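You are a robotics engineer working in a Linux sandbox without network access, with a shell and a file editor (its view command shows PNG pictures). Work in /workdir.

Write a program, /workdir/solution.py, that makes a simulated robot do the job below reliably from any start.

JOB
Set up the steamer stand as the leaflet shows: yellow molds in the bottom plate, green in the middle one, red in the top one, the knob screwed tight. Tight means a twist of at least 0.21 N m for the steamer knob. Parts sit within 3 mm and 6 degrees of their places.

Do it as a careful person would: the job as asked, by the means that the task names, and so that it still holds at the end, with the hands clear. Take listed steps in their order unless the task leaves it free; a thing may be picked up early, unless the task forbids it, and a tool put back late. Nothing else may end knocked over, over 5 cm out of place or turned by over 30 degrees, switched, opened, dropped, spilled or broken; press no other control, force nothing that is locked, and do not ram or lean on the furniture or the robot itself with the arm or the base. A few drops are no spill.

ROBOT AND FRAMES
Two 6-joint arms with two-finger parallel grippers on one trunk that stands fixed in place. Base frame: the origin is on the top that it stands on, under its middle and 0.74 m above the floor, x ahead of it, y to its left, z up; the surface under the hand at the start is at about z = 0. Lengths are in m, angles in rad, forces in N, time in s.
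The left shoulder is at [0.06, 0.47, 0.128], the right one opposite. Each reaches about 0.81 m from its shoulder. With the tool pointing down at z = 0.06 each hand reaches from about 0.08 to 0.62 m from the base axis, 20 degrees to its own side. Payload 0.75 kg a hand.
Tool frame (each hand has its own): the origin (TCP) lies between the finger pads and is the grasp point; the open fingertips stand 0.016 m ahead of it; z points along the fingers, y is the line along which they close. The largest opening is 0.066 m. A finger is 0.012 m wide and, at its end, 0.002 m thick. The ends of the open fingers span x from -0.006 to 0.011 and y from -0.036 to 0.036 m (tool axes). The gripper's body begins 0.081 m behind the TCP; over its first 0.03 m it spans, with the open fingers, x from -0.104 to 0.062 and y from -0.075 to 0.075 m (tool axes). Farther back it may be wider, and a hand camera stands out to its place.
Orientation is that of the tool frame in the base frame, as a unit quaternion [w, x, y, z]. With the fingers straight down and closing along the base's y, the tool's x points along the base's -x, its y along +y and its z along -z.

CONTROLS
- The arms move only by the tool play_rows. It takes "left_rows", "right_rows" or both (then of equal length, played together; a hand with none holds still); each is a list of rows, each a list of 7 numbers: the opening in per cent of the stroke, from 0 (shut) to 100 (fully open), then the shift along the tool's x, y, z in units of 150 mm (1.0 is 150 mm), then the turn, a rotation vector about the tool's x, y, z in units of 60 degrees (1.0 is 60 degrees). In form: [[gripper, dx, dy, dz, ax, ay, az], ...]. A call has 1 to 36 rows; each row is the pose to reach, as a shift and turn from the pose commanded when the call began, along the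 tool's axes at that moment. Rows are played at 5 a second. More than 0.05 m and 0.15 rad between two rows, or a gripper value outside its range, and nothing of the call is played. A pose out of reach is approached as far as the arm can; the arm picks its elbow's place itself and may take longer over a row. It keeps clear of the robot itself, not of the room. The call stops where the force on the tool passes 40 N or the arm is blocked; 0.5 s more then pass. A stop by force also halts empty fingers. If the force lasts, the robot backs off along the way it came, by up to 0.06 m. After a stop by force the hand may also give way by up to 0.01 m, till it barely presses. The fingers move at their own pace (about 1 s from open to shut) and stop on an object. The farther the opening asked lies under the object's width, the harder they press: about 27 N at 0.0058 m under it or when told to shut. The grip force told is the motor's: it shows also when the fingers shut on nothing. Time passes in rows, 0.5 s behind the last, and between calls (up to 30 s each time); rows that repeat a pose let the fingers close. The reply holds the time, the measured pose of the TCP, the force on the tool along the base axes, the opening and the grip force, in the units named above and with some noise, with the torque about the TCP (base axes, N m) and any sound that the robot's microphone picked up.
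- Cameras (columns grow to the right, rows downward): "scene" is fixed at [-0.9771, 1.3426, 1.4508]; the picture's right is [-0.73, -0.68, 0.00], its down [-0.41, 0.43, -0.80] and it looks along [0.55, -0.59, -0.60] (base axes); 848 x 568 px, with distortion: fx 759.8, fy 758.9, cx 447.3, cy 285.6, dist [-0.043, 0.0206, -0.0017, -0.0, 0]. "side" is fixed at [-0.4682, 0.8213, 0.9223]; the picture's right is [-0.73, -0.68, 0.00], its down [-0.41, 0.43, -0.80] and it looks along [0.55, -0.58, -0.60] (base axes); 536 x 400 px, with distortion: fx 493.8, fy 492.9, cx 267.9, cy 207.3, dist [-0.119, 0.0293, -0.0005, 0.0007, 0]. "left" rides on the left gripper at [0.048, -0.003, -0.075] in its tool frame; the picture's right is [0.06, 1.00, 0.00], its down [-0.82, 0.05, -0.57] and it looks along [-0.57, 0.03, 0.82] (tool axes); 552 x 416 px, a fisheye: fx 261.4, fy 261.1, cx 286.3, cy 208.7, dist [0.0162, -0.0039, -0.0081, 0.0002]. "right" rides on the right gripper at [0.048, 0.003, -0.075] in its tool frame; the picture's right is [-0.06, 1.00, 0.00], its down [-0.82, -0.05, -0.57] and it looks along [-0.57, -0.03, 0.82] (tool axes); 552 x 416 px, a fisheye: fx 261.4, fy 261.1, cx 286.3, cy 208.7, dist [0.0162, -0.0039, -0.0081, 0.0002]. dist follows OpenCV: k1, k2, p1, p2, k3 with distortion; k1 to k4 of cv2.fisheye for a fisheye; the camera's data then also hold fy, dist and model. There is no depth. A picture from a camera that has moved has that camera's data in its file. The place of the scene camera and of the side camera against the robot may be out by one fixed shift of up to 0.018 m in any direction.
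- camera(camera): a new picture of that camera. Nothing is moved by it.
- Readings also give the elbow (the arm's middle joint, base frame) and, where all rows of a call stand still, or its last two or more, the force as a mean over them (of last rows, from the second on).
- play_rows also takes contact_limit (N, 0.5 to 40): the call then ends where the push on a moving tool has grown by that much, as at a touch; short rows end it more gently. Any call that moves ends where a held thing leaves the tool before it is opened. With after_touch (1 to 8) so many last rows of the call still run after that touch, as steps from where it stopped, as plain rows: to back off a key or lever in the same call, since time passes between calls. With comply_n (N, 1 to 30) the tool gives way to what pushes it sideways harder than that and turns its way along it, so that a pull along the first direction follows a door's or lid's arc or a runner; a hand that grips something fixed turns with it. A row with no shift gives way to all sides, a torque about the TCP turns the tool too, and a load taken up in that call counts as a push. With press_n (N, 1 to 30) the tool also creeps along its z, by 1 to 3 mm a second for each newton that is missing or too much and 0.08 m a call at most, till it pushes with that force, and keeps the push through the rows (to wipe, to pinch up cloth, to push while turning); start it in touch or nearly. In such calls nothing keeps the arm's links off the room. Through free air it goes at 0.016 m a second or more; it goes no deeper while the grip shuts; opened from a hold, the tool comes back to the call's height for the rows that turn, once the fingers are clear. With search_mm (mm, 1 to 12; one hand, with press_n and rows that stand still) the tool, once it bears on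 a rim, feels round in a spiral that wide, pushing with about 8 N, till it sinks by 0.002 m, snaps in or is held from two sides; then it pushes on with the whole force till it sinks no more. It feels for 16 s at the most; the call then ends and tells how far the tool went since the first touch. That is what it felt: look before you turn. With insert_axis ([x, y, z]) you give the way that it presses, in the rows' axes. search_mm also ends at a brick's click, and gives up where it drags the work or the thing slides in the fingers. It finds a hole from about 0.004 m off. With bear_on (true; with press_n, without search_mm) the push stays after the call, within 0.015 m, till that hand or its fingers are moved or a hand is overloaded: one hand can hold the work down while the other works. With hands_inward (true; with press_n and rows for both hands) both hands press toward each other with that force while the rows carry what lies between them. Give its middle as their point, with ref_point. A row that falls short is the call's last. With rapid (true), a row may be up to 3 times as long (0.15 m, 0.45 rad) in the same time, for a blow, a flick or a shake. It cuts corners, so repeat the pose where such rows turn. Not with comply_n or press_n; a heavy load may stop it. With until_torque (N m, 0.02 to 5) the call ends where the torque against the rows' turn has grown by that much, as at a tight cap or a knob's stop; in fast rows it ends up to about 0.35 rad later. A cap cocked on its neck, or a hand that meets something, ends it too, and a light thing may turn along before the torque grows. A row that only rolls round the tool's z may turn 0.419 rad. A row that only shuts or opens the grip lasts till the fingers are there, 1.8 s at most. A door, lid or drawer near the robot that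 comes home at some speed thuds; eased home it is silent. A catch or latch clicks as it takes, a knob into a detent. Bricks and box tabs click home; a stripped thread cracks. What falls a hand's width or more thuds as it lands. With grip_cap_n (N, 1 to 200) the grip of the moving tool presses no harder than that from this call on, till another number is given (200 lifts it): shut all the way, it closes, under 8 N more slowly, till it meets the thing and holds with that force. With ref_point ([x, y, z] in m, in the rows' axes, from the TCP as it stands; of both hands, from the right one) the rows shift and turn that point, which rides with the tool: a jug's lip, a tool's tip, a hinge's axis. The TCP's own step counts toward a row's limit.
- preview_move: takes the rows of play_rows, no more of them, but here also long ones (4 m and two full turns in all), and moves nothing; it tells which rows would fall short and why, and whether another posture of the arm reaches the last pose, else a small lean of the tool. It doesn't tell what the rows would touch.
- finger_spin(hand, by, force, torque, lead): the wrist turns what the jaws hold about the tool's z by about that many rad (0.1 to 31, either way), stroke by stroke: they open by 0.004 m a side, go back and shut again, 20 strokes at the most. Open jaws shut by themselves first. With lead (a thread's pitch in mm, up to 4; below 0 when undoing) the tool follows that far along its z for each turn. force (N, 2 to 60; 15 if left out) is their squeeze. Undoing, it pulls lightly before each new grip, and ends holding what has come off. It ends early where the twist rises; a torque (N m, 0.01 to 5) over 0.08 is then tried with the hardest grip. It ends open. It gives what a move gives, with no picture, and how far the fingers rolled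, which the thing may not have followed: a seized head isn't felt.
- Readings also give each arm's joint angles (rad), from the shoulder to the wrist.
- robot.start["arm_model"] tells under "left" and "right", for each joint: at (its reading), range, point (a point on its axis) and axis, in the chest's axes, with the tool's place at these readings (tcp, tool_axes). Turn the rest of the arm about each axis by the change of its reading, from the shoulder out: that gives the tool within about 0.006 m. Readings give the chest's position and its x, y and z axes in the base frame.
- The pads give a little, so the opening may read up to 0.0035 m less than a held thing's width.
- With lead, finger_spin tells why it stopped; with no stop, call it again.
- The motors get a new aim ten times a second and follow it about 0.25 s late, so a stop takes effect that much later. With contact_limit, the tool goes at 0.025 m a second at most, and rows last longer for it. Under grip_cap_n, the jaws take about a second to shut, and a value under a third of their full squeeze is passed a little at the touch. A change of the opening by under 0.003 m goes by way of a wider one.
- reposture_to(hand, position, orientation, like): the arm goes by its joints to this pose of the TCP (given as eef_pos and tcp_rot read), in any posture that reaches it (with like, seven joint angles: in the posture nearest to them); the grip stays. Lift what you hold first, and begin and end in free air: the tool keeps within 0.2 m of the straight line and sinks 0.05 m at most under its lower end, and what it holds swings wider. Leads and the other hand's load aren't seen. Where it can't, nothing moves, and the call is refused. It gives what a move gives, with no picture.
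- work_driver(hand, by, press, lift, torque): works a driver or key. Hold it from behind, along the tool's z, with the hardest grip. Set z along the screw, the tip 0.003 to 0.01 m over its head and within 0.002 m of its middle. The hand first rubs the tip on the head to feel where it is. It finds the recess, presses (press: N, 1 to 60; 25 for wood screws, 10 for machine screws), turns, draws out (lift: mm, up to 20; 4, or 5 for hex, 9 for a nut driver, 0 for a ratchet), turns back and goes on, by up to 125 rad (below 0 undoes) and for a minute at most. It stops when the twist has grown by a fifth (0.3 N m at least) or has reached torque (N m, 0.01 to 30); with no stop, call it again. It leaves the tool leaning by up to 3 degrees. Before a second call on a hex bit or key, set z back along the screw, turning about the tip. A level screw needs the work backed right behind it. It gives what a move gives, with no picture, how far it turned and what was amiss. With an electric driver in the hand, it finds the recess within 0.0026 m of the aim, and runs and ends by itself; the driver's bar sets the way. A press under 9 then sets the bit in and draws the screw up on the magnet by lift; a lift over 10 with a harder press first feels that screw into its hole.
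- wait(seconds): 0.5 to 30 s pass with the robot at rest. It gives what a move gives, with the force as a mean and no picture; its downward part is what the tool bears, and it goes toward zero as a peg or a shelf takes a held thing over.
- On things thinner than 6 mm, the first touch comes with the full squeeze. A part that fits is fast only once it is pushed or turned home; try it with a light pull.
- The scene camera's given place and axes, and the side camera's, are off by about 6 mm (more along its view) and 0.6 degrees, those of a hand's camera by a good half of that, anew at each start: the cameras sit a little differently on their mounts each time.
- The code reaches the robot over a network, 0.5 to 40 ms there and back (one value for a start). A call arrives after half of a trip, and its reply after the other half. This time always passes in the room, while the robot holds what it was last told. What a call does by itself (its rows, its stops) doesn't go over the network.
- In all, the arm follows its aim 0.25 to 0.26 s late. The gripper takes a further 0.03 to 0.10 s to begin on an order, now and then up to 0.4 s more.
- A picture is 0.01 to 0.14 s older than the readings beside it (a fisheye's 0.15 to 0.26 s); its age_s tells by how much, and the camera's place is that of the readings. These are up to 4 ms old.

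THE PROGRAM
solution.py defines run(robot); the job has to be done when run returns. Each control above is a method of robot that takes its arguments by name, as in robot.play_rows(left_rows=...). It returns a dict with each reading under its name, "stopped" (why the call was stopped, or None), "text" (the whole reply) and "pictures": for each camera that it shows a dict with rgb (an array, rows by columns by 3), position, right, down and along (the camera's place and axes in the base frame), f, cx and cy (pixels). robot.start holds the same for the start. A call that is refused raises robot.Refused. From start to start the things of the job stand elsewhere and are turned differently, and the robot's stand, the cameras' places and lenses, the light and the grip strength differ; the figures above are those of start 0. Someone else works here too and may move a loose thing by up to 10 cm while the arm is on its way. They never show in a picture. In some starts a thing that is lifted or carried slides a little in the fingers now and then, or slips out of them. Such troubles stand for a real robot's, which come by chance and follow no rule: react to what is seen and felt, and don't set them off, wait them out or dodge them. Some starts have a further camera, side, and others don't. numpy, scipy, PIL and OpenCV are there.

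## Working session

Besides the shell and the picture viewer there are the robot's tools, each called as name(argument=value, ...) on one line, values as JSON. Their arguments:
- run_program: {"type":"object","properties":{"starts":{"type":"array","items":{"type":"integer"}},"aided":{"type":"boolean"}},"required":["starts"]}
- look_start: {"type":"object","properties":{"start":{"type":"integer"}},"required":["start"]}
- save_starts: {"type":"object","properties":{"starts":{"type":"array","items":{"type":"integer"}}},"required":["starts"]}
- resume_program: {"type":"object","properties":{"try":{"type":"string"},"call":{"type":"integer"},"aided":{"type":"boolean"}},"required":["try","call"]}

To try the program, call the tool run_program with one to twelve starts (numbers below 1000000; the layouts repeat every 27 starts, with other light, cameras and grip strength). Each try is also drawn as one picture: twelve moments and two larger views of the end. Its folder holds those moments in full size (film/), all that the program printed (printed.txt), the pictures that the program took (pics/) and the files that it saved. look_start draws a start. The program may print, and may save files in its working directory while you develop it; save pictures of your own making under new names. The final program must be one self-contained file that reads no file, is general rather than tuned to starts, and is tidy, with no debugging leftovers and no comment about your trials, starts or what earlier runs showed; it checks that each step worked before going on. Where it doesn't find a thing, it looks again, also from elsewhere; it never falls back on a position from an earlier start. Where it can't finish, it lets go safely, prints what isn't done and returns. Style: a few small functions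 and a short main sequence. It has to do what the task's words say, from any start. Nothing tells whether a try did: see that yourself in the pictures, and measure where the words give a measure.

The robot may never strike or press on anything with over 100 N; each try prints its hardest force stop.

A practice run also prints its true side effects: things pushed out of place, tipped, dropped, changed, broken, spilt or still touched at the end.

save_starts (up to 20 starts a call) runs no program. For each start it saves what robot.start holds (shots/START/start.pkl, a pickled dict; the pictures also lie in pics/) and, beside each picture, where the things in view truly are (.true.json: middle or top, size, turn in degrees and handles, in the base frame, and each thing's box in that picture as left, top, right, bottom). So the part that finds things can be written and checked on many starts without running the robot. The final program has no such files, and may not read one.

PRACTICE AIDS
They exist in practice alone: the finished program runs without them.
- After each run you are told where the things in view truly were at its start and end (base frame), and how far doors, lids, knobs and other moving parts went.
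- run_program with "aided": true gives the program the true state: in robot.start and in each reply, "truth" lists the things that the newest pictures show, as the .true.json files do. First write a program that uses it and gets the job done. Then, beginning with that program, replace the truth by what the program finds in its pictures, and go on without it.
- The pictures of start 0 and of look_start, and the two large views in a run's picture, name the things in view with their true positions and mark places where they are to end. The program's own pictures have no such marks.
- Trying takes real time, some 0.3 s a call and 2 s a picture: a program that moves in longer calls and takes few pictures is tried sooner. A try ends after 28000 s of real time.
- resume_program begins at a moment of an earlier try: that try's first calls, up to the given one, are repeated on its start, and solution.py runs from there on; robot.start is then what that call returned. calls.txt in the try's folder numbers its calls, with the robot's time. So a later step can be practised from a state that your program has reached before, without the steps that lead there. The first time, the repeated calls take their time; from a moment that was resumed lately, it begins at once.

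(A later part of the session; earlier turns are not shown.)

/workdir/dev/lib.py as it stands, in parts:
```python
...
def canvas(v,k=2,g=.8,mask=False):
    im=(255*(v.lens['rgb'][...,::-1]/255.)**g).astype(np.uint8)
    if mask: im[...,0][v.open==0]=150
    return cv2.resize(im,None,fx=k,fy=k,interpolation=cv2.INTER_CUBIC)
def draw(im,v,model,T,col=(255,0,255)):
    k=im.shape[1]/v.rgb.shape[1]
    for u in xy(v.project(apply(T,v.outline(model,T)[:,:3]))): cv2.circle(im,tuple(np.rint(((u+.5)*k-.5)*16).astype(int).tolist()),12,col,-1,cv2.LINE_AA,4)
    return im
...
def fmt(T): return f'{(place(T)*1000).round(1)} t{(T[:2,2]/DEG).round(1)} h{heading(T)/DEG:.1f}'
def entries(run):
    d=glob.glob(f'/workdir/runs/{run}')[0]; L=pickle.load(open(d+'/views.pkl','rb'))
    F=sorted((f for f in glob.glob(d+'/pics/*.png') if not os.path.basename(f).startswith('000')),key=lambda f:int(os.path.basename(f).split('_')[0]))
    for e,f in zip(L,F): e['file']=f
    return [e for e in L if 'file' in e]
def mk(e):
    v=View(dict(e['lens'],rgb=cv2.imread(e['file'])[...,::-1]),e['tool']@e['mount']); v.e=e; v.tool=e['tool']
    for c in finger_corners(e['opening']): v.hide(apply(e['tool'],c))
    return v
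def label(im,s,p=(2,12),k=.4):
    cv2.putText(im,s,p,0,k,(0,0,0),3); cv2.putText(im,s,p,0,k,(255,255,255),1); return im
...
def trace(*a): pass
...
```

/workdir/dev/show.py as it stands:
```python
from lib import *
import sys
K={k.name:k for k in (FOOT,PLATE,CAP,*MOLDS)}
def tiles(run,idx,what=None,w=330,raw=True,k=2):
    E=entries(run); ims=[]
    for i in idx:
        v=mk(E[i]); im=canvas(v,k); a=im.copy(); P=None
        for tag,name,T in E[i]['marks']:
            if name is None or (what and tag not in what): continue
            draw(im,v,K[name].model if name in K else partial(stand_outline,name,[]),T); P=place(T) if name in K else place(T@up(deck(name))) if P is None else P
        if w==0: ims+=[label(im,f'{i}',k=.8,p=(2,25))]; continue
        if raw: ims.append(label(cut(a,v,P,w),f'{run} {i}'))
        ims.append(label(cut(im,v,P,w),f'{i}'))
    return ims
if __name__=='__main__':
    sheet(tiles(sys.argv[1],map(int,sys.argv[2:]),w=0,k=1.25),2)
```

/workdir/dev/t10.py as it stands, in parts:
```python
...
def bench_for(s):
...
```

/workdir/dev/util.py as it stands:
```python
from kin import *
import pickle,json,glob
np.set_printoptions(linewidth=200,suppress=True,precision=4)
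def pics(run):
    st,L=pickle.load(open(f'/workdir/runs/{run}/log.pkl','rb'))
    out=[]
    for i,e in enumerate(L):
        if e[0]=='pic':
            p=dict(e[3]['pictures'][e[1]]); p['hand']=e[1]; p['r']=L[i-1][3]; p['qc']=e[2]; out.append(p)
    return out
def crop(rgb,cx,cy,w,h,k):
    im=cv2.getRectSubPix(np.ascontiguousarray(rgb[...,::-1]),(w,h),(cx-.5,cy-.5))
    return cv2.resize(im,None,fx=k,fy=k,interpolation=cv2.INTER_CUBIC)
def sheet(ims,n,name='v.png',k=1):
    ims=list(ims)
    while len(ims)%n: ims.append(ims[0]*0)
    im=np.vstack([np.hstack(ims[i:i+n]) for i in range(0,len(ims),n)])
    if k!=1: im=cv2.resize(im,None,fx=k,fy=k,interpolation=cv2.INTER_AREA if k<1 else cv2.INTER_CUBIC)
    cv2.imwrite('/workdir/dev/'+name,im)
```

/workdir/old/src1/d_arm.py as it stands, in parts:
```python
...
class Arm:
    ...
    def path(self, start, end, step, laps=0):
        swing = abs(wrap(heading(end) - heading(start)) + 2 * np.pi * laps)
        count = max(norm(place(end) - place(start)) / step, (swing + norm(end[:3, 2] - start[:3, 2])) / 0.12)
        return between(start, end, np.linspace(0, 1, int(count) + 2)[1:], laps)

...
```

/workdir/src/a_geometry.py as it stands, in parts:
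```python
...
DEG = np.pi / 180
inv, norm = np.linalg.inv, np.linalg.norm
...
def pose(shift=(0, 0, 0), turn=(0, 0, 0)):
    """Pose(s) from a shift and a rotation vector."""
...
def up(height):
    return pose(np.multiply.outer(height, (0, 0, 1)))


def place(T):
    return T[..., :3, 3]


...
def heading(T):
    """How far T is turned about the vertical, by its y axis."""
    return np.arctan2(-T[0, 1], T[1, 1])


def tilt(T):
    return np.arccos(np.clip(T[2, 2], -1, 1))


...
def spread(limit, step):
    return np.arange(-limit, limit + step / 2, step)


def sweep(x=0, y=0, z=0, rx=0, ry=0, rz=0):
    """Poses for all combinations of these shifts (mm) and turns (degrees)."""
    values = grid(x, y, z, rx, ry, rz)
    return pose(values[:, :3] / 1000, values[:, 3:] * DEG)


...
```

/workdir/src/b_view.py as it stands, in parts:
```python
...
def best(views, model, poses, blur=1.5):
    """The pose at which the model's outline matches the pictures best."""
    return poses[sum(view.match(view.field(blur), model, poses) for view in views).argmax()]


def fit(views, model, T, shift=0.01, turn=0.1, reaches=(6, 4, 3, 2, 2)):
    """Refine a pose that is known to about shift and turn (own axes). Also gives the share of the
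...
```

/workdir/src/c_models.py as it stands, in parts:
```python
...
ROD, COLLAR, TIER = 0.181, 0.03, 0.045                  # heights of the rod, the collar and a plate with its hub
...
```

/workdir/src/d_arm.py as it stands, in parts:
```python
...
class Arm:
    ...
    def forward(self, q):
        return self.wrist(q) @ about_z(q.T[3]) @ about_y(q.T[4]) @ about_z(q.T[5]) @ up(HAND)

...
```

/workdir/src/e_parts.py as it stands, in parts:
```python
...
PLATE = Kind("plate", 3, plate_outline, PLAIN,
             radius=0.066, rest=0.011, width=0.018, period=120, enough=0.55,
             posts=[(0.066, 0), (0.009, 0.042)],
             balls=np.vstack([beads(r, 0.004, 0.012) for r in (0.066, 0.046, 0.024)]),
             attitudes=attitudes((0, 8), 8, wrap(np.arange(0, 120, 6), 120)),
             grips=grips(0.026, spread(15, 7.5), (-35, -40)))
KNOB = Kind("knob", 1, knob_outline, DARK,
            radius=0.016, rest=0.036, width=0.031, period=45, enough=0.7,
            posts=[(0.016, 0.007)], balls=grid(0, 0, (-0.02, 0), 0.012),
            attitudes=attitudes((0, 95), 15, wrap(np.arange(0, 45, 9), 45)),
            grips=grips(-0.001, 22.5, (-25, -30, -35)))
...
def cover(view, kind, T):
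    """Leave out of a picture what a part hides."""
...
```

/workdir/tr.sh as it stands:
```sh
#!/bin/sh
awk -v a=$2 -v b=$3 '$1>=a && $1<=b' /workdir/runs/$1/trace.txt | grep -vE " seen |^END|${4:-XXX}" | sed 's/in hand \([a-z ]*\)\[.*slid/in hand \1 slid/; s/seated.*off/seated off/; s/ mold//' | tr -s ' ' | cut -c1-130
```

```bash
cd /workdir/dev; cat > t45.py <<'E'
from t10 import *
b=bench_for(12)
for run,ns in (('028_start147',[43]),('028_start174',[41])):
    P=pickle.load(open(f'../runs/{run}/plays.pkl','rb'))
    ns+=[i for i,p in enumerate(P) if p['load']=='foot' and p['tag'][2]=='travel'][-1:]
    for n in ns:
        p=P[n]; print(run,n,p['reply']['text'][:0],p['reply']['t']-P[n-1]['reply']['t']); print(np.c_[p['c'].round(2),(place(b.left.forward(p['c']))*1000).round()][:11])
print(P[41]['reply']['text'][:900])
E
python3 t45.py; grep -n "play_rows" ../runs/028_start174/calls.txt | sed -n 40,44p; ls ../runs/028_start174/film
```

```text
028_start147 43  3.0
[[ -0.99   0.65   0.73  -0.04   1.21   0.03 398.   -61.   218.  ]
 [ -1.01   0.65   0.72  -0.04   1.23   0.02 389.   -64.   220.  ]
 [ -1.02   0.64   0.69  -0.     1.25  -0.04 384.   -64.   240.  ]
 [ -1.05   0.54   0.85   0.03   1.18  -0.1  369.   -55.   239.  ]
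 [ -1.07   0.46   0.98   0.04   1.13  -0.12 352.   -45.   242.  ]
 [ -1.08   0.38   1.1    0.05   1.08  -0.13 336.   -34.   243.  ]
 [ -1.1    0.31   1.21   0.05   1.04  -0.14 320.   -23.   242.  ]
 [ -1.12   0.25   1.32   0.06   1.    -0.15 305.   -11.   240.  ]
 [ -1.13   0.18   1.42   0.06   0.97  -0.16 290.     2.   236.  ]
 [ -1.15   0.12   1.51   0.07   0.93  -0.17 276.    16.   232.  ]
 [ -1.16   0.06   1.61   0.07   0.9   -0.18 263.    29.   227.  ]]
028_start147 71  5.600000000000023
[[ -0.98   0.52   1.02  -0.07   0.88   0.07 401.   -62.   218.  ]
 [ -0.99   0.52   1.    -0.06   0.92   0.06 396.   -62.   221.  ]
 [ -1.     0.52   0.94  -0.05   0.98   0.04 391.   -63.   240.  ]
 [ -1.01   0.54   0.86  -0.04   1.05   0.03 387.   -67.   249.  ]
 [ -1.02   0.56   0.77  -0.03   1.13   0.01 382.   -68.   268.  ]
 [ -1.02   0.56   0.74  -0.09   1.15   0.1  371.   -74.   274.  ]
 [ -1.02   0.54   0.76  -0.16   1.16   0.22 362.   -73.   278.  ]
 [ -1.01   0.53   0.79  -0.24   1.16   0.34 349.   -74.   280.  ]
 [ -1.01   0.49   0.85  -0.31   1.17   0.46 334.   -69.   282.  ]
 [ -1.     0.42   0.95  -0.38   1.15   0.57 319.   -57.   284.  ]
 [ -0.99   0.35   1.06  -0.42   1.14   0.66 307.   -42.   285.  ]]
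028_start174 41  2.799999999999983
[[ -0.99   0.67   0.69  -0.04   1.23   0.03 400.   -62.   218.  ]
 [ -1.01   0.67   0.68  -0.02   1.25   0.01 393.   -64.   220.  ]
 [ -1.03   0.65   0.66  -0.04   1.27   0.03 379.   -68.   243.  ]
 [ -1.04   0.55   0.82  -0.05   1.2    0.05 361.   -61.   242.  ]
 [ -1.05   0.47   0.96  -0.05   1.15   0.06 344.   -51.   245.  ]
 [ -1.07   0.39   1.08  -0.06   1.1    0.07 329.   -39.   245.  ]
 [ -1.08   0.32   1.2   -0.06   1.05   0.08 313.   -27.   244.  ]
 [ -1.09   0.25   1.31  -0.06   1.01   0.08 299.   -14.   242.  ]
 [ -1.1    0.18   1.41  -0.07   0.97   0.09 285.    -0.   238.  ]
 [ -1.11   0.12   1.51  -0.07   0.93   0.09 272.    14.   234.  ]
 [ -1.12   0.06   1.61  -0.07   0.9    0.1  260.    28.   229.  ]]
028_start174 68  5.7999999999999545
[[ -0.98   0.47   1.1   -0.07   0.83   0.07 396.   -56.   218.  ]
 [ -0.99   0.48   1.08  -0.06   0.86   0.06 391.   -57.   221.  ]
 [ -1.01   0.47   1.03  -0.05   0.92   0.04 384.   -59.   239.  ]
 [ -1.02   0.49   0.96  -0.03   0.98   0.02 379.   -63.   247.  ]
 [ -1.02   0.49   0.96   0.04   0.99  -0.1  388.   -58.   250.  ]
 [ -1.03   0.47   0.98   0.12   0.99  -0.23 396.   -47.   254.  ]
 [ -1.03   0.46   0.99   0.2    1.    -0.37 401.   -38.   254.  ]
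 [ -1.06   0.43   1.04   0.3    1.01  -0.52 397.   -28.   256.  ]
 [ -1.09   0.37   1.12   0.37   1.02  -0.66 381.   -18.   257.  ]
 [ -1.13   0.32   1.2    0.42   1.02  -0.74 363.   -10.   257.  ]
 [ -1.17   0.27   1.28   0.46   1.01  -0.81 345.    -4.   257.  ]]
t: 165.2
left_eef_pos: [0.3557, -0.0615, 0.1716]
left_tcp_rot: [0.179, 0.509, 0.833, -0.122]
left_force: [-7.3, 11.6, -2.7]
left_moment: [-0.11, 0.06, -0.09]
left_opening: 0.0072
left_grip_force: 33.3
left_joint angles: [1.051, 0.627, 0.0, 0.888, 0.044, 1.192, -0.054]
left_elbow: [0.1722, 0.2751, 0.3361]
right_eef_pos: [0.2088, -0.329, 0.2443]
right_tcp_rot: [-0.006, 0.02, 1.0, -0.021]
right_force: [1.4, 0.4, 0.3]
right_moment: [0.04, 0.0, 0.07]
right_opening: 0.0659
right_grip_force: 0.0
right_joint angles: [0.777, -0.482, 0.0, 1.977, -0.019, 1.686, 0.815]
right_elbow: [-0.0019, -0.5309, 0.4211]
left joints allow a turn about the tool's z of: [2.967, -2.967]
chest position: [0.0, 0.0, 0.128]
chest axes: [[1.0, 0.0, 0.0], [0.0, 1.0, 0.0], [0.0, 0.0, 1.0]]
stops so far: 1, the hardest at 40 N
stopped in row 6 (left hand): the force on the tool passed its limit at 40 N (the readings are fr
68:68 160.7 s play_rows
69:69 162.4 s play_rows
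70:70 165.2 s play_rows
71:71 166.8 s play_rows
73:73 170.2 s play_rows
00_0s.png
01_43s.png
02_85s.png
03_157s.png
04_272s.png
05_379s.png
06_536s.png
07_758s.png
08_1038s.png
09_1219s.png
10_1429s.png
11_1547s.png
```

```bash
cd /workdir/dev; cat > t46.py <<'E'
from t10 import *
R=[];V=[]
for d in sorted(glob.glob('../runs/02[678]_*')):
    if not os.path.exists(d+'/plays.pkl'): continue
    for p in pickle.load(open(d+'/plays.pkl','rb')):
        R.append((p['q'][2],norm(p['reply'][p['hand']+'_force'])))
        c=np.vstack([p['c0'],p['c']])[:,2]; v=abs(np.diff(c))/((c[1:]+c[:-1])/2-.196)
        V.append((v.max(),c[v.argmax()],d[-12:],p['tag'][2:],p['load'],(p['reply']['stopped'] or '')[:70]))
R=np.array(R)
for a in np.arange(.4,1.6,.1):
    m=(R[:,0]>a)&(R[:,0]<a+.1)
    if m.any(): print(round(a,1),m.sum(),np.percentile(R[m,1],(50,90,100)).round(1))
V=[v for v in V if '169' not in v[2]]
V.sort(key=lambda v:-v[0])
for v in V[:25]: print(round(v[0],2),round(v[1],2),*v[2:])
print([sum(v[0]>t for v in V) for t in (.1,.15,.2,.25)],len(V))
print([v for v in V if 'force' in v[-1]])
E
python3 t46.py
```

```text
0.4 10 [ 7.1 13.  14.4]
0.5 19 [13.8 15.8 17.6]
0.6 58 [ 5.7 14.1 15.9]
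0.7 127 [11.9 14.7 20.8]
0.8 498 [ 9.2 13.5 17. ]
0.9 1274 [ 6.6 12.  15.1]
1.0 2110 [ 6.1 11.2 17. ]
1.1 2465 [ 7.3 11.6 19.8]
1.2 720 [ 7.5 10.4 19.1]
1.3 172 [ 7.4  9.4 11.1]
1.4 198 [ 6.5  9.  11.4]
1.5 499 [ 6.5  7.8 12.2]
1.6 1006 [ 3.5  7.4 12.4]
1.04 0.59 026_start127 ['move', 'free_hands'] green mold 
0.73 0.33 026_start108 ['travel', 'go'] None 
0.72 0.35 026_start124 ['travel', 'go'] red mold 
0.68 0.35 026_start131 ['travel', 'go'] green mold 
0.66 0.43 026_start128 ['move', 'let_go'] None 
0.61 0.39 026_start126 ['travel', 'go'] red mold 
0.61 0.34 026_start108 ['travel', 'go'] yellow mold 
0.6 0.47 026_start129 ['travel', 'go'] yellow mold 
0.52 0.45 026_start134 ['move', 'let_go'] None 
0.51 0.44 026_start126 ['travel', 'go'] green mold 
0.51 0.39 026_start125 ['travel', 'go'] green mold 
0.5 0.42 026_start124 ['travel', 'go'] yellow mold 
0.49 0.4 026_start127 ['travel', 'go'] green mold 
0.48 0.49 026_start124 ['move', 'let_go'] None 
0.47 0.47 026_start133 ['move', 'let_go'] None 
0.47 0.39 026_start133 ['travel', 'go'] green mold 
0.47 0.45 026_start124 ['travel', 'go'] green mold 
0.46 0.31 026_start133 ['travel', 'go'] None 
0.46 0.39 026_start134 ['travel', 'go'] green mold 
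0.46 0.33 026_start127 ['travel', 'go'] green mold 
0.46 0.39 026_start130 ['travel', 'go'] green mold 
0.45 0.46 027_start144 ['travel', 'go'] green mold 
0.45 0.37 026_start133 ['travel', 'go'] red mold 
0.45 0.47 026_start131 ['travel', 'go'] yellow mold 
0.45 0.46 027_start137 ['travel', 'go'] green mold 
[np.int64(419), np.int64(204), np.int64(111), np.int64(80)] 16444
[(np.float64(0.30041013659612403), np.float64(0.656555161478407), '028_start174', ['travel', 'go'], 'foot', 'stopped in row 6 (left hand): the force on the tool passed its limit a'), (np.float64(0.28132263440218724), np.float64(0.6877571635562634), '028_start147', ['travel', 'go'], 'foot', 'stopped in row 7 (left hand): the force on the tool passed its limit a')]
```

```bash
cd /workdir; ./tr.sh 028_start166 33 70 "plan"; echo; ./tr.sh 028_start166 86 116 "plan"; echo; ./tr.sh 028_start142 24 42 plan; echo; ./tr.sh 028_start177 46 74 plan
```

```text
34 again yellow [ 172.9 -125.7 22.7] t[-0.8 -0.6] h-0.2 0.79
36 again yellow [ 171.9 -125.4 24. ] t[-0.1 -0. ] h-0.0 0.78
37 in hand yellow slid [ 0.7 0.3 -1.5] t[-0. -0.] h0.0 [0.65, 0.54, 0.41, 0.51, 0.23, 0.32] 0.0428
37 TROUBLE the right arm has no clear way
42 stand 1 [244.3 44.2 -2. ] t[0.2 0. ] h-111.5 [] 0.61
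42 shares [0. 0. 0.]
44 again yellow [ 172.8 -123.9 23.1] t[-0.2 -0. ] h-0.0 0.76
46 again yellow [ 172.5 -123.9 23.9] t[-0.2 0.2] h0.8 0.77
47 in hand yellow slid [ 0.4 -0.2 -1.3] t[-0.1 -0.2] h-0.1 [0.65, 0.67, 0.37, 0.54, 0.29, 0.26] 0.0428
47 TROUBLE the right arm has no clear way
52 stand 1 [244.3 44.7 -2.1] t[0.2 0. ] h-111.5 [] 0.59
52 shares [0. 0. 0.]
54 again yellow [ 172.5 -123. 23.5] t[-0.4 -0.1] h-0.0 0.73
56 again yellow [ 172.6 -122.8 23.2] t[-0.4 -0.6] h0.0 0.79
57 in hand yellow slid [ 0.4 -0.1 -1. ] t[0.1 0.1] h0.0 [0.65, 0.6, 0.38, 0.51, 0.32, 0.24] 0.0425
57 TROUBLE the right arm has no clear way
62 stand 1 [244.1 44.4 -1.6] t[ 0.1 -0. ] h-111.5 [] 0.67
62 shares [0. 0. 0.]
64 again yellow [ 174.1 -121.9 22.5] t[ 0.5 -1.1] h0.5 0.74
65 in hand yellow slid [-0.3 1.1 -0.9] t[0. 0.] h-0.0 [0.62, 0.59, 0.56, 0.6, 0.35, 0.18] 0.0428
66 in hand yellow slid [ 1.1 -0.9 0.5] t[-0.3 0.7] h0.0 [0.59, 0.57, 0.62, 0.59, 0.28, 0.21] 0.0428
66 stand 1 [242.9 43.6 -3.2] t[0.1 0. ] h-111.4 [] 0.77
66 down [ 0.5 -0.9 3. ]
68 stand 1 [242.6 43.8 -2.6] t[0.4 0.2] h-111.6 [] 0.53
68 seated off [-1.2 0.5 0.2] t[0.2 0.4] h-128.4 0.73
70 again yellow [ 261.7 -282.1 22.2] t[-0.6 1.3] h-1.0 0.74

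87 again plate [354. 331.9 11. ] t[-0.7 1.3] h2.2 0.69
88 in hand plate slid [-0.9 -0.5 -1.2] t[0.2 0.2] h4.7 [0.45, 0.89, 0.89, 0.89, 0.35, 0.15] 0.0162
89 in hand plate slid [-0.3 -0. 0.2] t[0.1 0.1] h0.1 [0.77, 0.78, 0.78, 0.78, 0.24, 0.12] 0.0162
90 in hand plate slid [-0.1 -0.1 0. ] t[ 0. -0.1] h0.2 [0.75, 0.75, 0.75, 0.75, 0.28, 0.13] 0.0158
90 stand 1 [244.6 46.4 -1.7] t[0.2 0.2] h-109.2 [2, 1, 0] 0.28
90 peck [0 0 0] False [ 1.2 -0.3 -0.6] [0.5, 0.7, 6.1]
91 in hand plate slid [-1.9 -1.7 0.3] t[4.3 3.9] h2.4 [0.21, 0.84, 0.84, 0.84, 0.17, 0.12] 0.0158
92 in hand plate slid [-0. -0. -0.] t[ 0.1 -0. ] h0.0 [0.8, 0.79, 0.8, 0.79, 0.25, 0.13] 0.0158
92 stand 1 [244.3 47.2 -1.7] t[0.1 0. ] h-109.2 [2, 1, 0] 0.19
92 TROUBLE the stand is not where it was
97 stand 1 [247.5 48.4 -1.9] t[0.1 0.2] h-109.6 [2, 1, 0] 0.5
99 again plate [354.5 329.7 11.1] t[-0.3 1.9] h33.8 0.6
100 in hand plate slid [ 1.7 0.4 -0.7] t[-1. -0.3] h4.7 [0.39, 0.88, 0.88, 0.88, 0.21, 0.14] 0.0162
101 in hand plate slid [-0.2 -0. 0.1] t[-0.1 -0. ] h0.3 [0.86, 0.86, 0.85, 0.87, 0.31, 0.14] 0.0162
102 in hand plate slid [ 0. -0. 0.] t[ 0.1 -0.1] h0.2 [0.7, 0.7, 0.7, 0.7, 0.22, 0.14] 0.0162
102 stand 1 [245.5 46.3 -1.9] t[0.2 0.1] h-109.6 [2, 1, 0] 0.33
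102 peck [0 0 0] False [ 0.6 -2.6 1.5] [0.7, -1.4, 7.9]
103 in hand plate slid [-0.9 -0.9 0.1] t[1.7 1.9] h1.3 [0.53, 0.81, 0.81, 0.81, 0.21, 0.17] 0.0162
104 in hand plate slid [-0. -0. -0.] t[0.1 0. ] h0.1 [0.75, 0.74, 0.74, 0.74, 0.26, 0.12] 0.0162
104 stand 1 [257.2 52.5 -1.9] t[ 0. -0.1] h-109.6 [2, 1, 0] 0.18
104 TROUBLE the stand is not where it was
109 stand 1 [246.8 47. -2.6] t[0.2 0.2] h-110.0 [2, 1, 0] 0.41
111 again plate [356.1 327.4 11.2] t[-1.4 1.2] h35.3 0.63
112 in hand plate slid [ 0.8 0.8 -0.7] t[-0.1 0.2] h5.5 [0.38, 0.89, 0.88, 0.89, 0.11, 0.14] 0.0162
113 in hand plate slid [-0.2 0. 0.1] t[-0.1 -0. ] h0.2 [0.8, 0.79, 0.8, 0.79, 0.21, 0.14] 0.0162
114 in hand plate slid [-0. -0. -0.] t[ 0.1 -0.1] h0.3 [0.73, 0.73, 0.73, 0.72, 0.26, 0.12] 0.0162
114 stand 1 [244.7 47.6 -2.6] t[0.2 0.1] h-110.0 [2, 1, 0] 0.33
114 peck [0 0 0] True [ -0.3 1.4 -10.5] [-0.3, 0.1, 2.7]
114 down [-0.5 0.8 3.4] [-1.0, 3.3, 7.7]
115 stand 2 [248. 46.7 0.2] t[0.1 0.2] h-108.5 [] 0.55
115 line -1.0261
116 stand 2 [245.1 43.5 -2.2] t[0.1 0. ] h-110.5 [] 0.57
116 shares [0. 0. 0.]

24 again foot [196. -49.9 -2.3] t[-0.3 -0.2] h0.6 0.55
25 stand 0 [241. 37.7 1. ] t[0. 0.] h-110.0 [] 0.63
27 again plate [275.5 196. 11.8] t[-0.2 -0.1] h-60.3 0.91
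28 in hand plate slid [-0.5 -0.3 -0.4] t[0.1 0.2] h-0.0 [0.85, 0.85, 0.85, 0.85, 0.29, 0.14] 0.0172
29 in hand plate slid [ 0.4 -0. -6.6] t[ 0.1 -0.2] h-0.7 [0.17, 0.78, 0.78, 0.78, 0.18, 0.15] 0.0172
30 in hand plate slid [-0. -0. 0.] t[-0. -0.] h0.1 [0.8, 0.79, 0.8, 0.79, 0.12, 0.12] 0.0172
30 stand 0 [246.8 29. 1. ] t[0. 0.] h-110.0 [] 0.02
30 TROUBLE the stand is not where it was
39 foot to [240.1 32.6 0. ] t[0. 0.] h-0.0
41 again foot [182.7 22.4 -0.2] t[-0.2 0.3] h-0.0 0.65
42 stand 0 [238.2 33.5 1.3] t[0.1 0.1] h-109.7 [] 0.68

48 again yellow [ 469.6 -204.6 20. ] t[49.1 -3.8] h-4.7 0.57
49 in hand yellow slid [-0.1 0.9 0.5] t[-0.6 0.3] h-0.0 [0.22, 0.25, 0.28, 0.17, 0.26, 0.31] 0.0427
49 TROUBLE the yellow does not sit well in the fingers
54 stand 1 [241.2 48.1 -1.4] t[-0.1 0.1] h-110.1 [2, 1] 0.63
54 shares [0. 0.88 0.95]
60 again yellow [ 469.1 -203.8 19.2] t[49.3 -3.7] h0.1 0.61
61 in hand yellow slid [-1.6 -0.3 0.7] t[-4.5 -0.5] h0.1 [0.33, 0.46, 0.46, 0.33, 0.16, 0.32] 0.0427
62 in hand yellow slid [ 0.8 0.4 -0.2] t[0.1 0.9] h0.0 [0.46, 0.48, 0.43, 0.17, 0.21, 0.3] 0.0427
62 stand 1 [237.8 50.5 -1.4] t[0.2 0.1] h-109.8 [2, 1] 0.57
62 down [-1.1 0.5 5.4]
64 stand 1 [240.6 51. -1.7] t[-0.1 0.1] h-117.1 [2, 1] 0.28
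64 seated off [-0.4 3.1 3. ] t[-5.2 -6.2] h116.7 0.49
64 TROUBLE the yellow does not sit in its hole
69 stand 1 [240.9 48.3 -1.4] t[-0.1 0.1] h-116.2 [2, 1] 0.6
69 shares [0.98 0.88 0.93]
71 again yellow [222.5 13.9 32.5] t[ 0.1 -0.7] h-0.7 0.84
72 in hand yellow slid [-2.8 -0.3 -1.4] t[2. 0.1] h0.1 [0.61, 0.72, 0.76, 0.72, 0.32, 0.24] 0.0411
73 in hand yellow slid [-0. 0. -0.] t[-0. -0.] h0.0 [0.72, 0.7, 0.61, 0.68, 0.36, 0.31] 0.0411
73 stand 1 [239.4 49.9 -1.1] t[-0.1 0. ] h-113.8 [2, 1] 0.67
73 down [ 1.2 -0.3 4. ]
```

```bash
cd /workdir/dev && python3 - <<'E'
from show import *
E=entries('028_start166')
ims=[]
for i,j in ((89,90),(90,90),(91,92),(92,92)):
    v=mk(E[i]); im=canvas(v,2)
    S=[m for m in E[j]['marks'] if m[0]=='stand'][0][2]
    draw(im,v,partial(stand_outline,1,[0,1,2]),S)
    H=[m for m in E[i]['marks'] if m[0]=='in hand'][0][2]
    F=[t for t in E[i]['truth'] if t['name']=='steamer foot']
    print(i,F and F[0]['centre'],[t['centre'] for t in E[i]['truth'] if t['name']=='steamer plate' and t['centre'][2]>.1],fmt(S),fmt(H))
    ims.append(label(im[0:560,220:920].copy(),str(i)))
sheet(ims,2)
E
```

```text
89 [0.239, 0.041, 0.091] [[0.146, 0.006, 0.222]] [244.6  46.4  -1.7] t[0.2 0.2] h-109.2 [154.1  13.5 203.1] t[0.2 0. ] h-108.9
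90 [0.239, 0.041, 0.091] [[0.24, 0.042, 0.221]] [244.6  46.4  -1.7] t[0.2 0.2] h-109.2 [246.9  52.3 201.5] t[0.3 0. ] h-109.1
91 [0.239, 0.041, 0.091] [[0.145, 0.006, 0.224]] [244.3  47.2  -1.7] t[0.1 0. ] h-109.2 [152.7  14.6 205.4] t[ 2.6 -5.1] h-106.7
92 [0.239, 0.041, 0.091] [[0.239, 0.038, 0.219]] [244.3  47.2  -1.7] t[0.1 0. ] h-109.2 [246.1  48.7 199.8] t[ 0.  -0.3] h-109.4
```

View /workdir/dev/v.png

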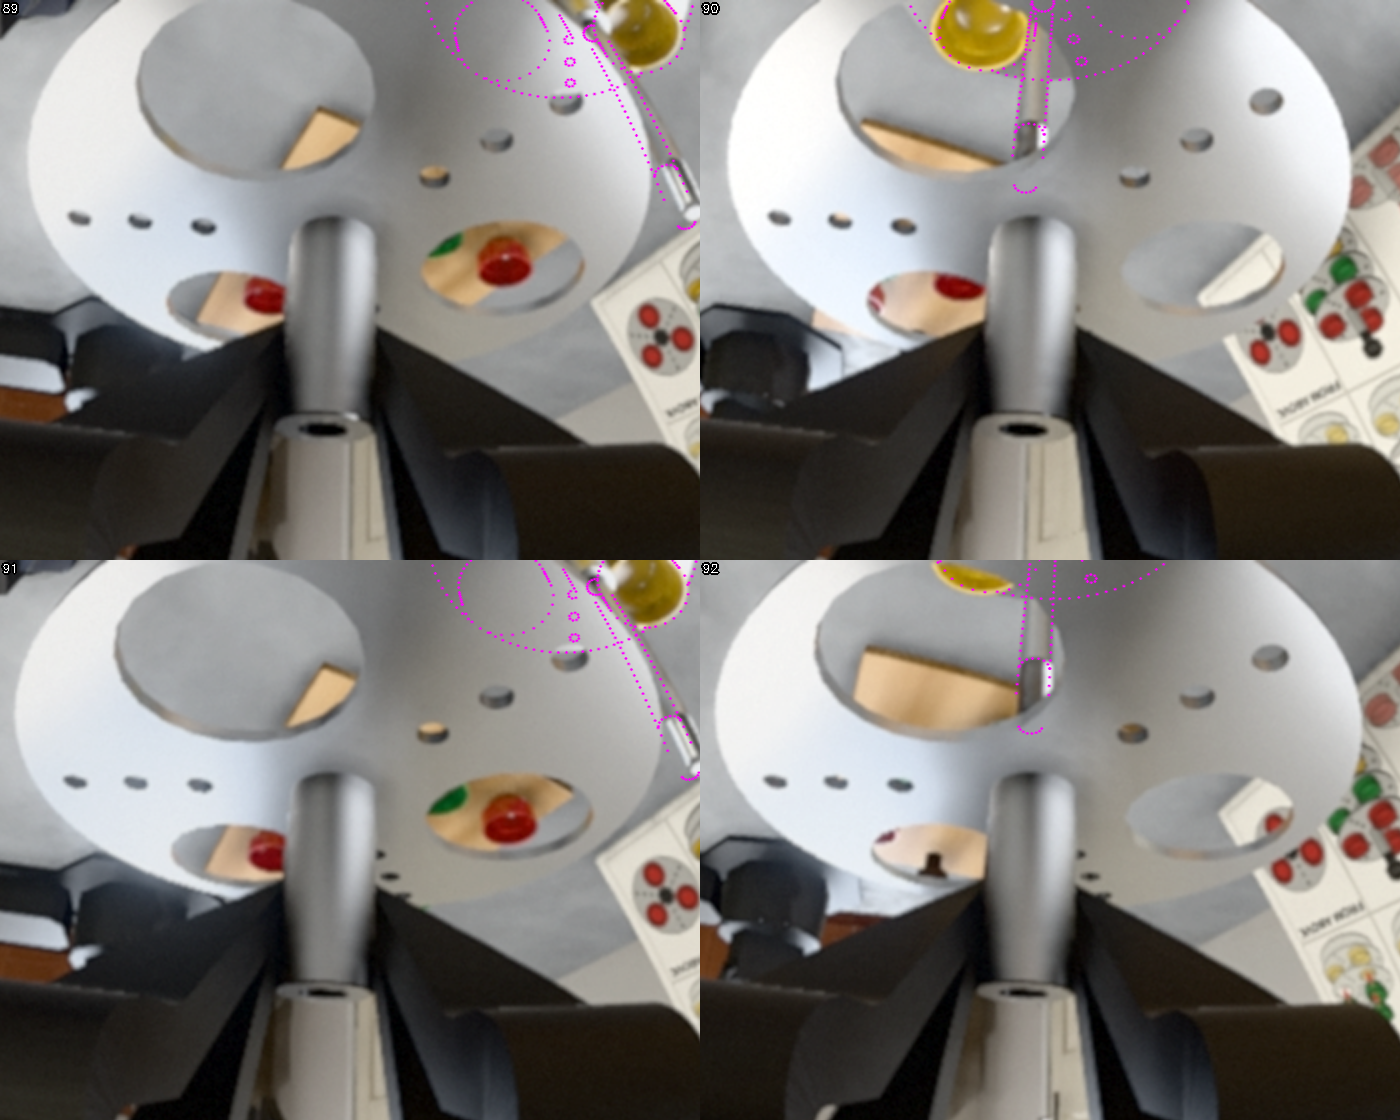

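```bash
cd /workdir; grep -h offsets runs/028_start166/trace.txt; for d in runs/02[5678]_*; do n=$(grep -c "peck.*False" $d/trace.txt); [ $n -gt 0 ] && echo $d $n; done; cat runs/02[5678]_*/trace.txt | grep -c "peck.*True"; cd dev; cat > t47.py <<'E'
from lib import *
import sys
def cases(pat):
    for d in sorted(glob.glob(f'/workdir/runs/{pat}')):
        run=os.path.basename(d)
        if not os.path.exists(d+'/views.pkl'): continue
        E=entries(run); pecks=sorted({int(l.split()[0]) for l in open(d+'/trace.txt') if ' peck ' in l})
        if '166' in run: pecks+=[92,104]
        for j in pecks:
            m=[m for m in E[j]['marks'] if m[0]=='stand'][0]
            prev=[x for e in E[:j] for x in e['marks'] if x[0]=='stand'][-1][2]
            views=[]
            for e in E[j-1:j+1]:
                v=mk(e); h=[x for x in e['marks'] if x[0]=='in hand'][0]; kind=PLATE if h[1]=='plate' else KNOB; cover(v,kind,h[2]); views.append(v)
            F=[t for t in E[j]['truth'] if t['name']=='steamer foot']; P=[t for t in E[j]['truth'] if t['name']=='steamer '+h[1] and t['centre'][2]>.19]
            if not(F and P): continue
            c=place(h[2]@up(.0195 if kind is PLATE else -.0105))
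            yield run,j,m[1],kind,prev,views,c-(np.array(P[0]['centre'])-(*F[0]['centre'][:2],ROD)),m[2]
def err(T,tip,v):
    d=place(T@up(ROD))-tip; a=v.camera[:3,2]*(1,1,0); a/=norm(a)
    return 1000*np.array([d@a,np.cross(a,d)[2],d[2]])
if __name__=='__main__':
    R=[]
    for run,j,n,kind,prev,views,tip,T in cases('02[678]_*'):
        R.append((n,*err(T,tip,views[1])))
        if norm(R[-1][1:3])>2.2: print(run,j,np.round(R[-1],1))
    R=np.array(R)
    for n in range(4): print(n,(R[:,0]==n).sum(),R[R[:,0]==n,1:].mean(0).round(2),R[R[:,0]==n,1:].std(0).round(2))
E
python3 t47.py
```

```text
16 offsets [ 0.5 -0.5  1.1  3.9  0.3 -1.4  0.1  0.6 -0.5  1.  -2.6  0.5] [0.1822 0.0793] [6, 7] [0.65 1.28 1.95]
runs/025_start15 1
runs/025_start37 13
runs/025_start4 1
runs/025_start8 12
runs/026_start125 5
runs/026_start126 5
runs/026_start128 1
runs/026_start130 1
runs/026_start133 2
runs/027_start137 6
runs/027_start140 7
runs/027_start145 8
runs/027_start159 2
runs/028_start166 18
runs/028_start170 5
runs/028_start173 3
runs/028_start174 2
runs/028_start181 1
159
026_start114 54 [ 1.   2.2 -1.3 -2.1]
026_start130 28 [ 0.  -4.4  1.   5.1]
026_start130 60 [ 1.  -2.3  1.2 -2.3]
026_start133 124 [ 3.   2.2  0.3 -1.8]
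026_start133 126 [ 3.   2.8 -0.4 -1.7]
026_start134 94 [ 2.   2.4  0.8 -0.9]
027_start108 58 [ 1.   0.2 -3.   0.2]
027_start108 90 [ 2.  -0.4 -2.4  0.4]
027_start140 89 [2.  2.3 0.2 1. ]
027_start144 28 [ 0.  -3.9 -0.2  4.3]
027_start144 56 [ 1.  -3.7  0.8 -0.7]
027_start145 87 [ 2.   2.2  1.1 -1. ]
027_start145 122 [ 3.   2.1 -0.7 -1.7]
027_start159 106 [ 2.   3.4 -0.2 -0.8]
028_start147 111 [ 2.   2.4  0.1 -1.1]
028_start166 28 [ 0.   5.3 -1.4  3.1]
028_start166 30 [ 0.   3.  -2.   2.5]
028_start166 90 [ 1.   3.8 -2.3 -1.7]
028_start166 102 [ 1.   3.6 -1.6 -2. ]
028_start166 114 [ 1.   3.  -1.8 -3.1]
028_start166 144 [ 2.   3.9 -1.8 -0.3]
028_start166 146 [ 2.   4.5 -3.5 -0.9]
028_start166 92 [ 1.   3.4 -2.8 -2. ]
028_start166 104 [ 1.   2.8 11.  -2.5]
028_start170 131 [ 3.   1.3 -2.  -0.8]
028_start174 113 [ 2.   4.6 -2.6 -2.2]
028_start174 115 [ 2.   2.  -0.9 -2.3]
028_start181 29 [ 0.  -2.9 -0.6  4.8]
028_start181 97 [ 2.   1.9  1.7 -0.7]
028_start185 29 [ 0.  -2.8 -0.7  2.2]
028_start185 61 [ 1.  -0.8 -2.3  1. ]
028_start187 94 [ 2.   1.2  2.1 -1.7]
0 36 [-0.08 -0.12  1.92] [1.81 0.67 1.43]
1 37 [ 0.22 -0.17 -0.81] [1.62 2.11 0.88]
2 38 [ 1.18 -0.14 -0.87] [1.48 1.12 0.96]
3 41 [ 0.7  -0.1  -0.76] [0.88 0.71 0.74]
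```

```bash
cd /workdir/dev; cat > t48.py <<'E'
from t47 import *
def sight(views,n,prev,z,turn,rot,pivot=0,xy=.003,reaches=(6,4,3,2,2),top=None):
    model=partial(stand_outline,n,[0,1,2] if n else [])
    key=id(views)
    if key not in C:
        C.clear(); C[key]=best(views,model,pose(place(prev))@sweep(spread(12,1),spread(12,1),rz=heading(prev)/DEG),2.5)
    def m2(eye):
        o=model(eye+(0,0,pivot)); return o-(0,0,pivot,0,0,0,0)
    T,s=fit(views,m2,C[key]@up(pivot),(xy,xy,z),(turn,turn,rot),reaches)
    return T@up(-pivot),s
C={}
V=dict(base=(1e-5,.003,1e-5),t01=(1e-5,.01,1e-5),t02=(1e-5,.02,1e-5),z=(.002,.003,1e-5),zt01=(.002,.01,1e-5),zt02r=(.002,.02,.02),zt01p=(.002,.01,.02,.15),z4t02p=(.004,.02,.02,.15,.005))
R={k:[] for k in V}; keep=[]
for run,j,n,kind,prev,views,tip,T in cases(sys.argv[1]):
    C.clear()
    for k,a in V.items():
        T,s=sight(views,n,prev,*a); R[k].append((n,*err(T,tip,views[1]),s))
pickle.dump(R,open(sys.argv[2],'wb'))
E
cat > t49.py <<'E'
from lib import *
A,B=[pickle.load(open(f,'rb')) for f in('a.pkl','b.pkl')]
for k in A:
    R=np.array(A[k]+B[k]); e=norm(R[:,1:3],axis=1)
    print(f'{k:8s}',*[f'| {np.median(R[m,1]):5.1f} {np.median(R[m,3]):5.1f} e50 {np.median(e[m]):.1f} e90 {np.percentile(e[m],90):.1f} s{np.percentile(R[m,4],10):.2f}' for m in [R[:,0]==n for n in range(4)]],(e>2.2).sum())
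E
time (python3 t48.py '02[67]_*[0-7]' a.pkl & python3 t48.py '028_*' b.pkl; wait); python3 t49.py
```

```text
base     |   0.4   2.1 e50 1.2 e90 3.7 s0.44 |  -0.1  -0.9 e50 1.2 e90 3.9 s0.26 |   1.2  -0.9 e50 1.7 e90 2.5 s0.31 |   0.8  -0.8 e50 1.1 e90 2.2 s0.36 29
t01      |   0.7   2.1 e50 1.3 e90 3.1 s0.47 |   0.4  -0.9 e50 1.1 e90 3.2 s0.32 |   1.5  -0.9 e50 1.8 e90 2.7 s0.33 |   0.9  -0.8 e50 1.2 e90 2.0 s0.37 27
t02      |   0.7   2.1 e50 1.3 e90 3.0 s0.48 |   0.4  -0.9 e50 1.1 e90 3.3 s0.32 |   1.5  -1.0 e50 1.8 e90 2.9 s0.34 |   1.0  -0.8 e50 1.3 e90 1.9 s0.38 28
z        |   0.7   0.3 e50 1.2 e90 2.6 s0.49 |  -0.2  -0.4 e50 1.1 e90 4.0 s0.25 |   1.3  -0.6 e50 1.5 e90 2.7 s0.33 |   0.7  -0.3 e50 1.1 e90 1.8 s0.37 24
zt01     |   0.7   0.9 e50 1.2 e90 3.0 s0.54 |   0.0  -0.1 e50 1.0 e90 3.6 s0.27 |   1.5  -0.6 e50 1.7 e90 2.9 s0.34 |   0.8  -0.2 e50 1.2 e90 1.7 s0.38 24
zt02r    |   0.8   0.9 e50 1.2 e90 3.1 s0.55 |   0.0  -0.5 e50 1.0 e90 3.6 s0.34 |   1.6  -0.6 e50 1.7 e90 3.0 s0.39 |   1.0  -0.2 e50 1.2 e90 2.1 s0.40 28
zt01p    |   0.7   0.7 e50 1.2 e90 3.0 s0.55 |  -0.2  -0.4 e50 1.0 e90 3.8 s0.31 |   1.6  -0.8 e50 1.7 e90 2.8 s0.38 |   0.9  -0.3 e50 1.2 e90 2.0 s0.40 25
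z4t02p   |   0.8   0.6 e50 1.3 e90 3.1 s0.57 |   0.1  -0.4 e50 1.1 e90 3.8 s0.36 |   1.6  -0.6 e50 1.8 e90 3.0 s0.39 |   1.0  -0.2 e50 1.2 e90 2.1 s0.40 28
real	1m7.724s
user	2m0.017s
sys	0m0.635s
```

```bash
cd /workdir/dev; cat > t50.py <<'E'
from t47 import *
for pat in sys.argv[1:]:
  for run,j,n,kind,prev,views,tip,T in cases(pat):
    o=[]
    for v in views:
        e=v.e; h=[x for x in e['marks'] if x[0]=='in hand'][0]
        P=[t for t in e['truth'] if t['name']=='steamer '+h[1] and t['centre'][2]>.19][0]
        o+=[(1000*(place(h[2]@up(.0195 if kind is PLATE else -.0105))-P['centre'])).round(1),P['tilt'],round(tilt(h[2])/DEG,1)]
    F=np.array([t for t in e['truth'] if t['name']=='steamer foot'][0]['centre'])*(1,1,0)
    print(run[-3:],j,n,*o,'stand',(1000*(place(T)-F)).round(1),'prev',(1000*(place(prev)-F)).round(1))
E
python3 t50.py 028_start166 027_start144 028_start174 028_start181 | tr -s ' '; cd ..;  ./tr.sh 028_start166 26 31 "plan|hand"; ./tr.sh 028_start166 142 148 "plan|hand"
```

```text
166 28 0 [ 5.3 12. -0.6] 2 0.6 [ 6.6 9.9 -0.2] 2 0.5 stand [7.8 4.4 2.8] prev [10.8 7.1 2.8]
166 30 0 [ 5.7 12.8 -0.8] 3 2.5 [7.6 9.7 0.3] 1 0.1 stand [7.3 6. 2.8] prev [7.8 4.4 2.8]
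166 90 1 [8.2 7.5 0.6] 1 0.2 [ 7. 10.3 0. ] 1 0.3 stand [ 5.6 5.4 -1.7] prev [ 8.6 7.7 -1.7]
166 102 1 [8.5 6.8 0.6] 1 0.4 [7.2 9.5 0.1] 2 0.5 stand [ 6.5 5.3 -1.9] prev [ 8.5 7.4 -1.9]
166 114 1 [8.6 7.5 0.7] 1 0.3 [ 6.9 10.4 0.4] 1 0.5 stand [ 5.7 6.6 -2.6] prev [ 7.8 6. -2.6]
166 144 2 [ 5.4 12.6 -0.1] 1 0.7 [7.3 9.9 0. ] 1 0.2 stand [ 6.9 5.4 -0.3] prev [ 8.4 9.3 -0.3]
166 146 2 [ 5.4 12.7 -0.3] 2 1.8 [ 7. 10.3 0.6] 1 0.1 stand [ 6.1 4.3 -0.3] prev [ 6.9 5.4 -0.3]
166 176 3 [ 6.7 2.1 -1.7] 1 0.8 [ 7. 2.6 -2.8] 0 0.2 stand [ 7. 3.7 -3.4] prev [ 6.3 4.4 -3.4]
166 178 3 [ 5.9 1.7 -1.7] 1 1.0 [ 6.8 2.9 -2.4] 0 0.5 stand [ 6.5 3.9 -3.4] prev [ 7. 3.7 -3.4]
166 92 1 [8.6 6.9 0.8] 7 5.8 [ 7.1 10.5 0.3] 2 0.3 stand [ 5.3 6.2 -1.7] prev [ 5.6 5.4 -1.7]
166 104 1 [7.7 7.3 0.8] 4 2.6 [7. 9.9 0.6] 1 0.0 stand [18.2 11.5 -1.9] prev [ 6.5 5.3 -1.9]
144 28 0 [ 0.6 -5.7 -1.8] 1 0.4 [ 1.1 -4.5 -2.7] 1 0.7 stand [-0.7 -0.9 1.6] prev [-1.2 -0.4 1.6]
144 56 1 [ 0.6 -5.1 -2.8] 1 0.6 [ 0.5 -5.1 -2.2] 1 0.6 stand [-0.4 -1.2 -2.9] prev [-0.2 -0.5 -2.9]
144 90 2 [ 0.9 -4.7 -1.6] 0 0.4 [ 1.2 -4.1 -2.2] 1 0.5 stand [ 1.1 -5.2 -3.6] prev [-0.6 -2. -3.6]
144 120 3 [-2.8 -0.6 -0.9] 0 0.8 [-3.1 -1.5 -0.5] 0 0.7 stand [-3.6 -1.4 -0.6] prev [-2.1 -0.5 -0.6]
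174 41 0 [ 3.4 0.2 -1.2] 0 0.6 [ 3.6 -1. -0.5] 0 0.4 stand [ 4.4 -1.5 0.7] prev [3.3 1.6 0.7]
174 79 1 [ 3.1 -0.4 -0.8] 0 0.3 [ 4. -1. -0.4] 0 0.6 stand [ 4.1 -1.8 -1.8] prev [ 3.6 0.5 -1.8]
174 113 2 [ 3.7 -0.8 -0.6] 0 0.2 [ 2.7 -1.6 -0.9] 0 0.3 stand [ 5.4 -6. -3. ] prev [ 3.7 0.4 -3. ]
174 115 2 [ 3.5 0.1 -0.1] 2 1.8 [ 3.4 -1.7 -0.8] 0 0.1 stand [ 4.8 -3.6 -3. ] prev [ 5.4 -6. -3. ]
174 151 3 [ 6.3 1.6 -1.3] 0 0.1 [ 5.7 1.1 -0.6] 1 0.1 stand [ 5.8 1.1 -1.3] prev [ 5.5 0.8 -1.3]
181 29 0 [-4.2 -1.6 -3.2] 0 0.5 [-3.6 -1.4 -2.7] 1 0.5 stand [-5.5 0.7 2.1] prev [-1.1 4.1 2.1]
181 65 1 [-4.1 -0.7 -3.2] 1 0.7 [-3.3 -1.6 -2.4] 0 0.6 stand [-3. -1.4 -3.6] prev [-2. 1.6 -3.6]
181 97 2 [-3. -1.9 -2.4] 0 0.5 [-3.6 -1.9 -2.7] 0 0.5 stand [-1.6 -1.9 -3.4] prev [-1.5 1.5 -3.4]
181 99 2 [-2.5 -1.3 -2.2] 0 1.0 [-3.3 -1.1 -2.6] 0 0.2 stand [-2.2 -1.8 -3.4] prev [-1.6 -1.9 -3.4]
181 133 3 [-2.3 0.4 -1. ] 1 0.2 [-2.1 0.4 -1.1] 1 0.3 stand [-2.9 0.9 -3. ] prev [-1.9 0.9 -3. ]
28 stand 0 [242.8 46.4 2.8] t[0. 0.1] h-109.3 [] 0.41
28 peck [0 0 0] False [ 0.4 -3. -3. ] [0.5, -3.6, 7.8]
30 stand 0 [242.3 48. 2.8] t[-0. 0.] h-109.3 [] 0.36
30 peck [0 0 0] False [ 1. -3.1 -2.8] [0.4, -3.4, 7.0]
30 peck [0.0018 0. 0. ] False [-0. -1.6 -4.9] [0.0, -0.3, 5.8]
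30 peck [0.0009 0.0016 0. ] True [-0.4 -0.6 -7.9] [-0.4, -2.0, 2.5]
30 down [0.8 0.9 1.8] [1.6, -1.9, 1.2]
31 stand 1 [246. 50.9 0.3] t[-0. 0.1] h-108.6 [] 0.53
31 line -0.764
144 stand 2 [245.9 44.4 -0.3] t[0.2 0.1] h-108.2 [2, 1, 0] 0.29
144 peck [0 0 0] False [ 0.7 -2.3 0.2] [0.3, -0.6, 6.9]
146 stand 2 [245.1 43.3 -0.3] t[0. 0.1] h-108.2 [2, 1, 0] 0.35
146 peck [0 0 0] False [ 0.8 -2.4 0.1] [0.1, -0.9, 9.0]
146 peck [0.0018 0. 0. ] False [ 0.8 -2.6 0. ] [0.3, -0.6, 7.0]
146 peck [0.0009 0.0016 0. ] False [ 0.4 -1.6 -1. ] [0.6, -0.1, 5.3]
146 peck [-0.0009 0.0016 0. ] False [ 2.5 -1.7 -3.2] [1.6, 0.9, 6.5]
146 peck [-0.0018 0. 0. ] False [ 0. -1.6 0. ] [1.2, -1.3, 4.6]
146 peck [-0.0009 -0.0016 0. ] False [ 2.2 -1.1 -1.4] [1.0, -1.2, 5.9]
146 peck [ 0.0009 -0.0016 0. ] True [ 1.7 0.9 -7.7] [1.1, 0.0, 2.4]
146 down [ 2.4 -0.9 49.8] [-2.0, 3.2, 11.5]
147 stand 3 [247.5 49.1 0.7] t[0.1 0.1] h-110.6 [] 0.61
147 line 1.9437
148 stand 3 [245.8 42.6 -2.2] t[0. 0.] h-113.4 [] 0.71
148 shares [0. 0. 0.]
```

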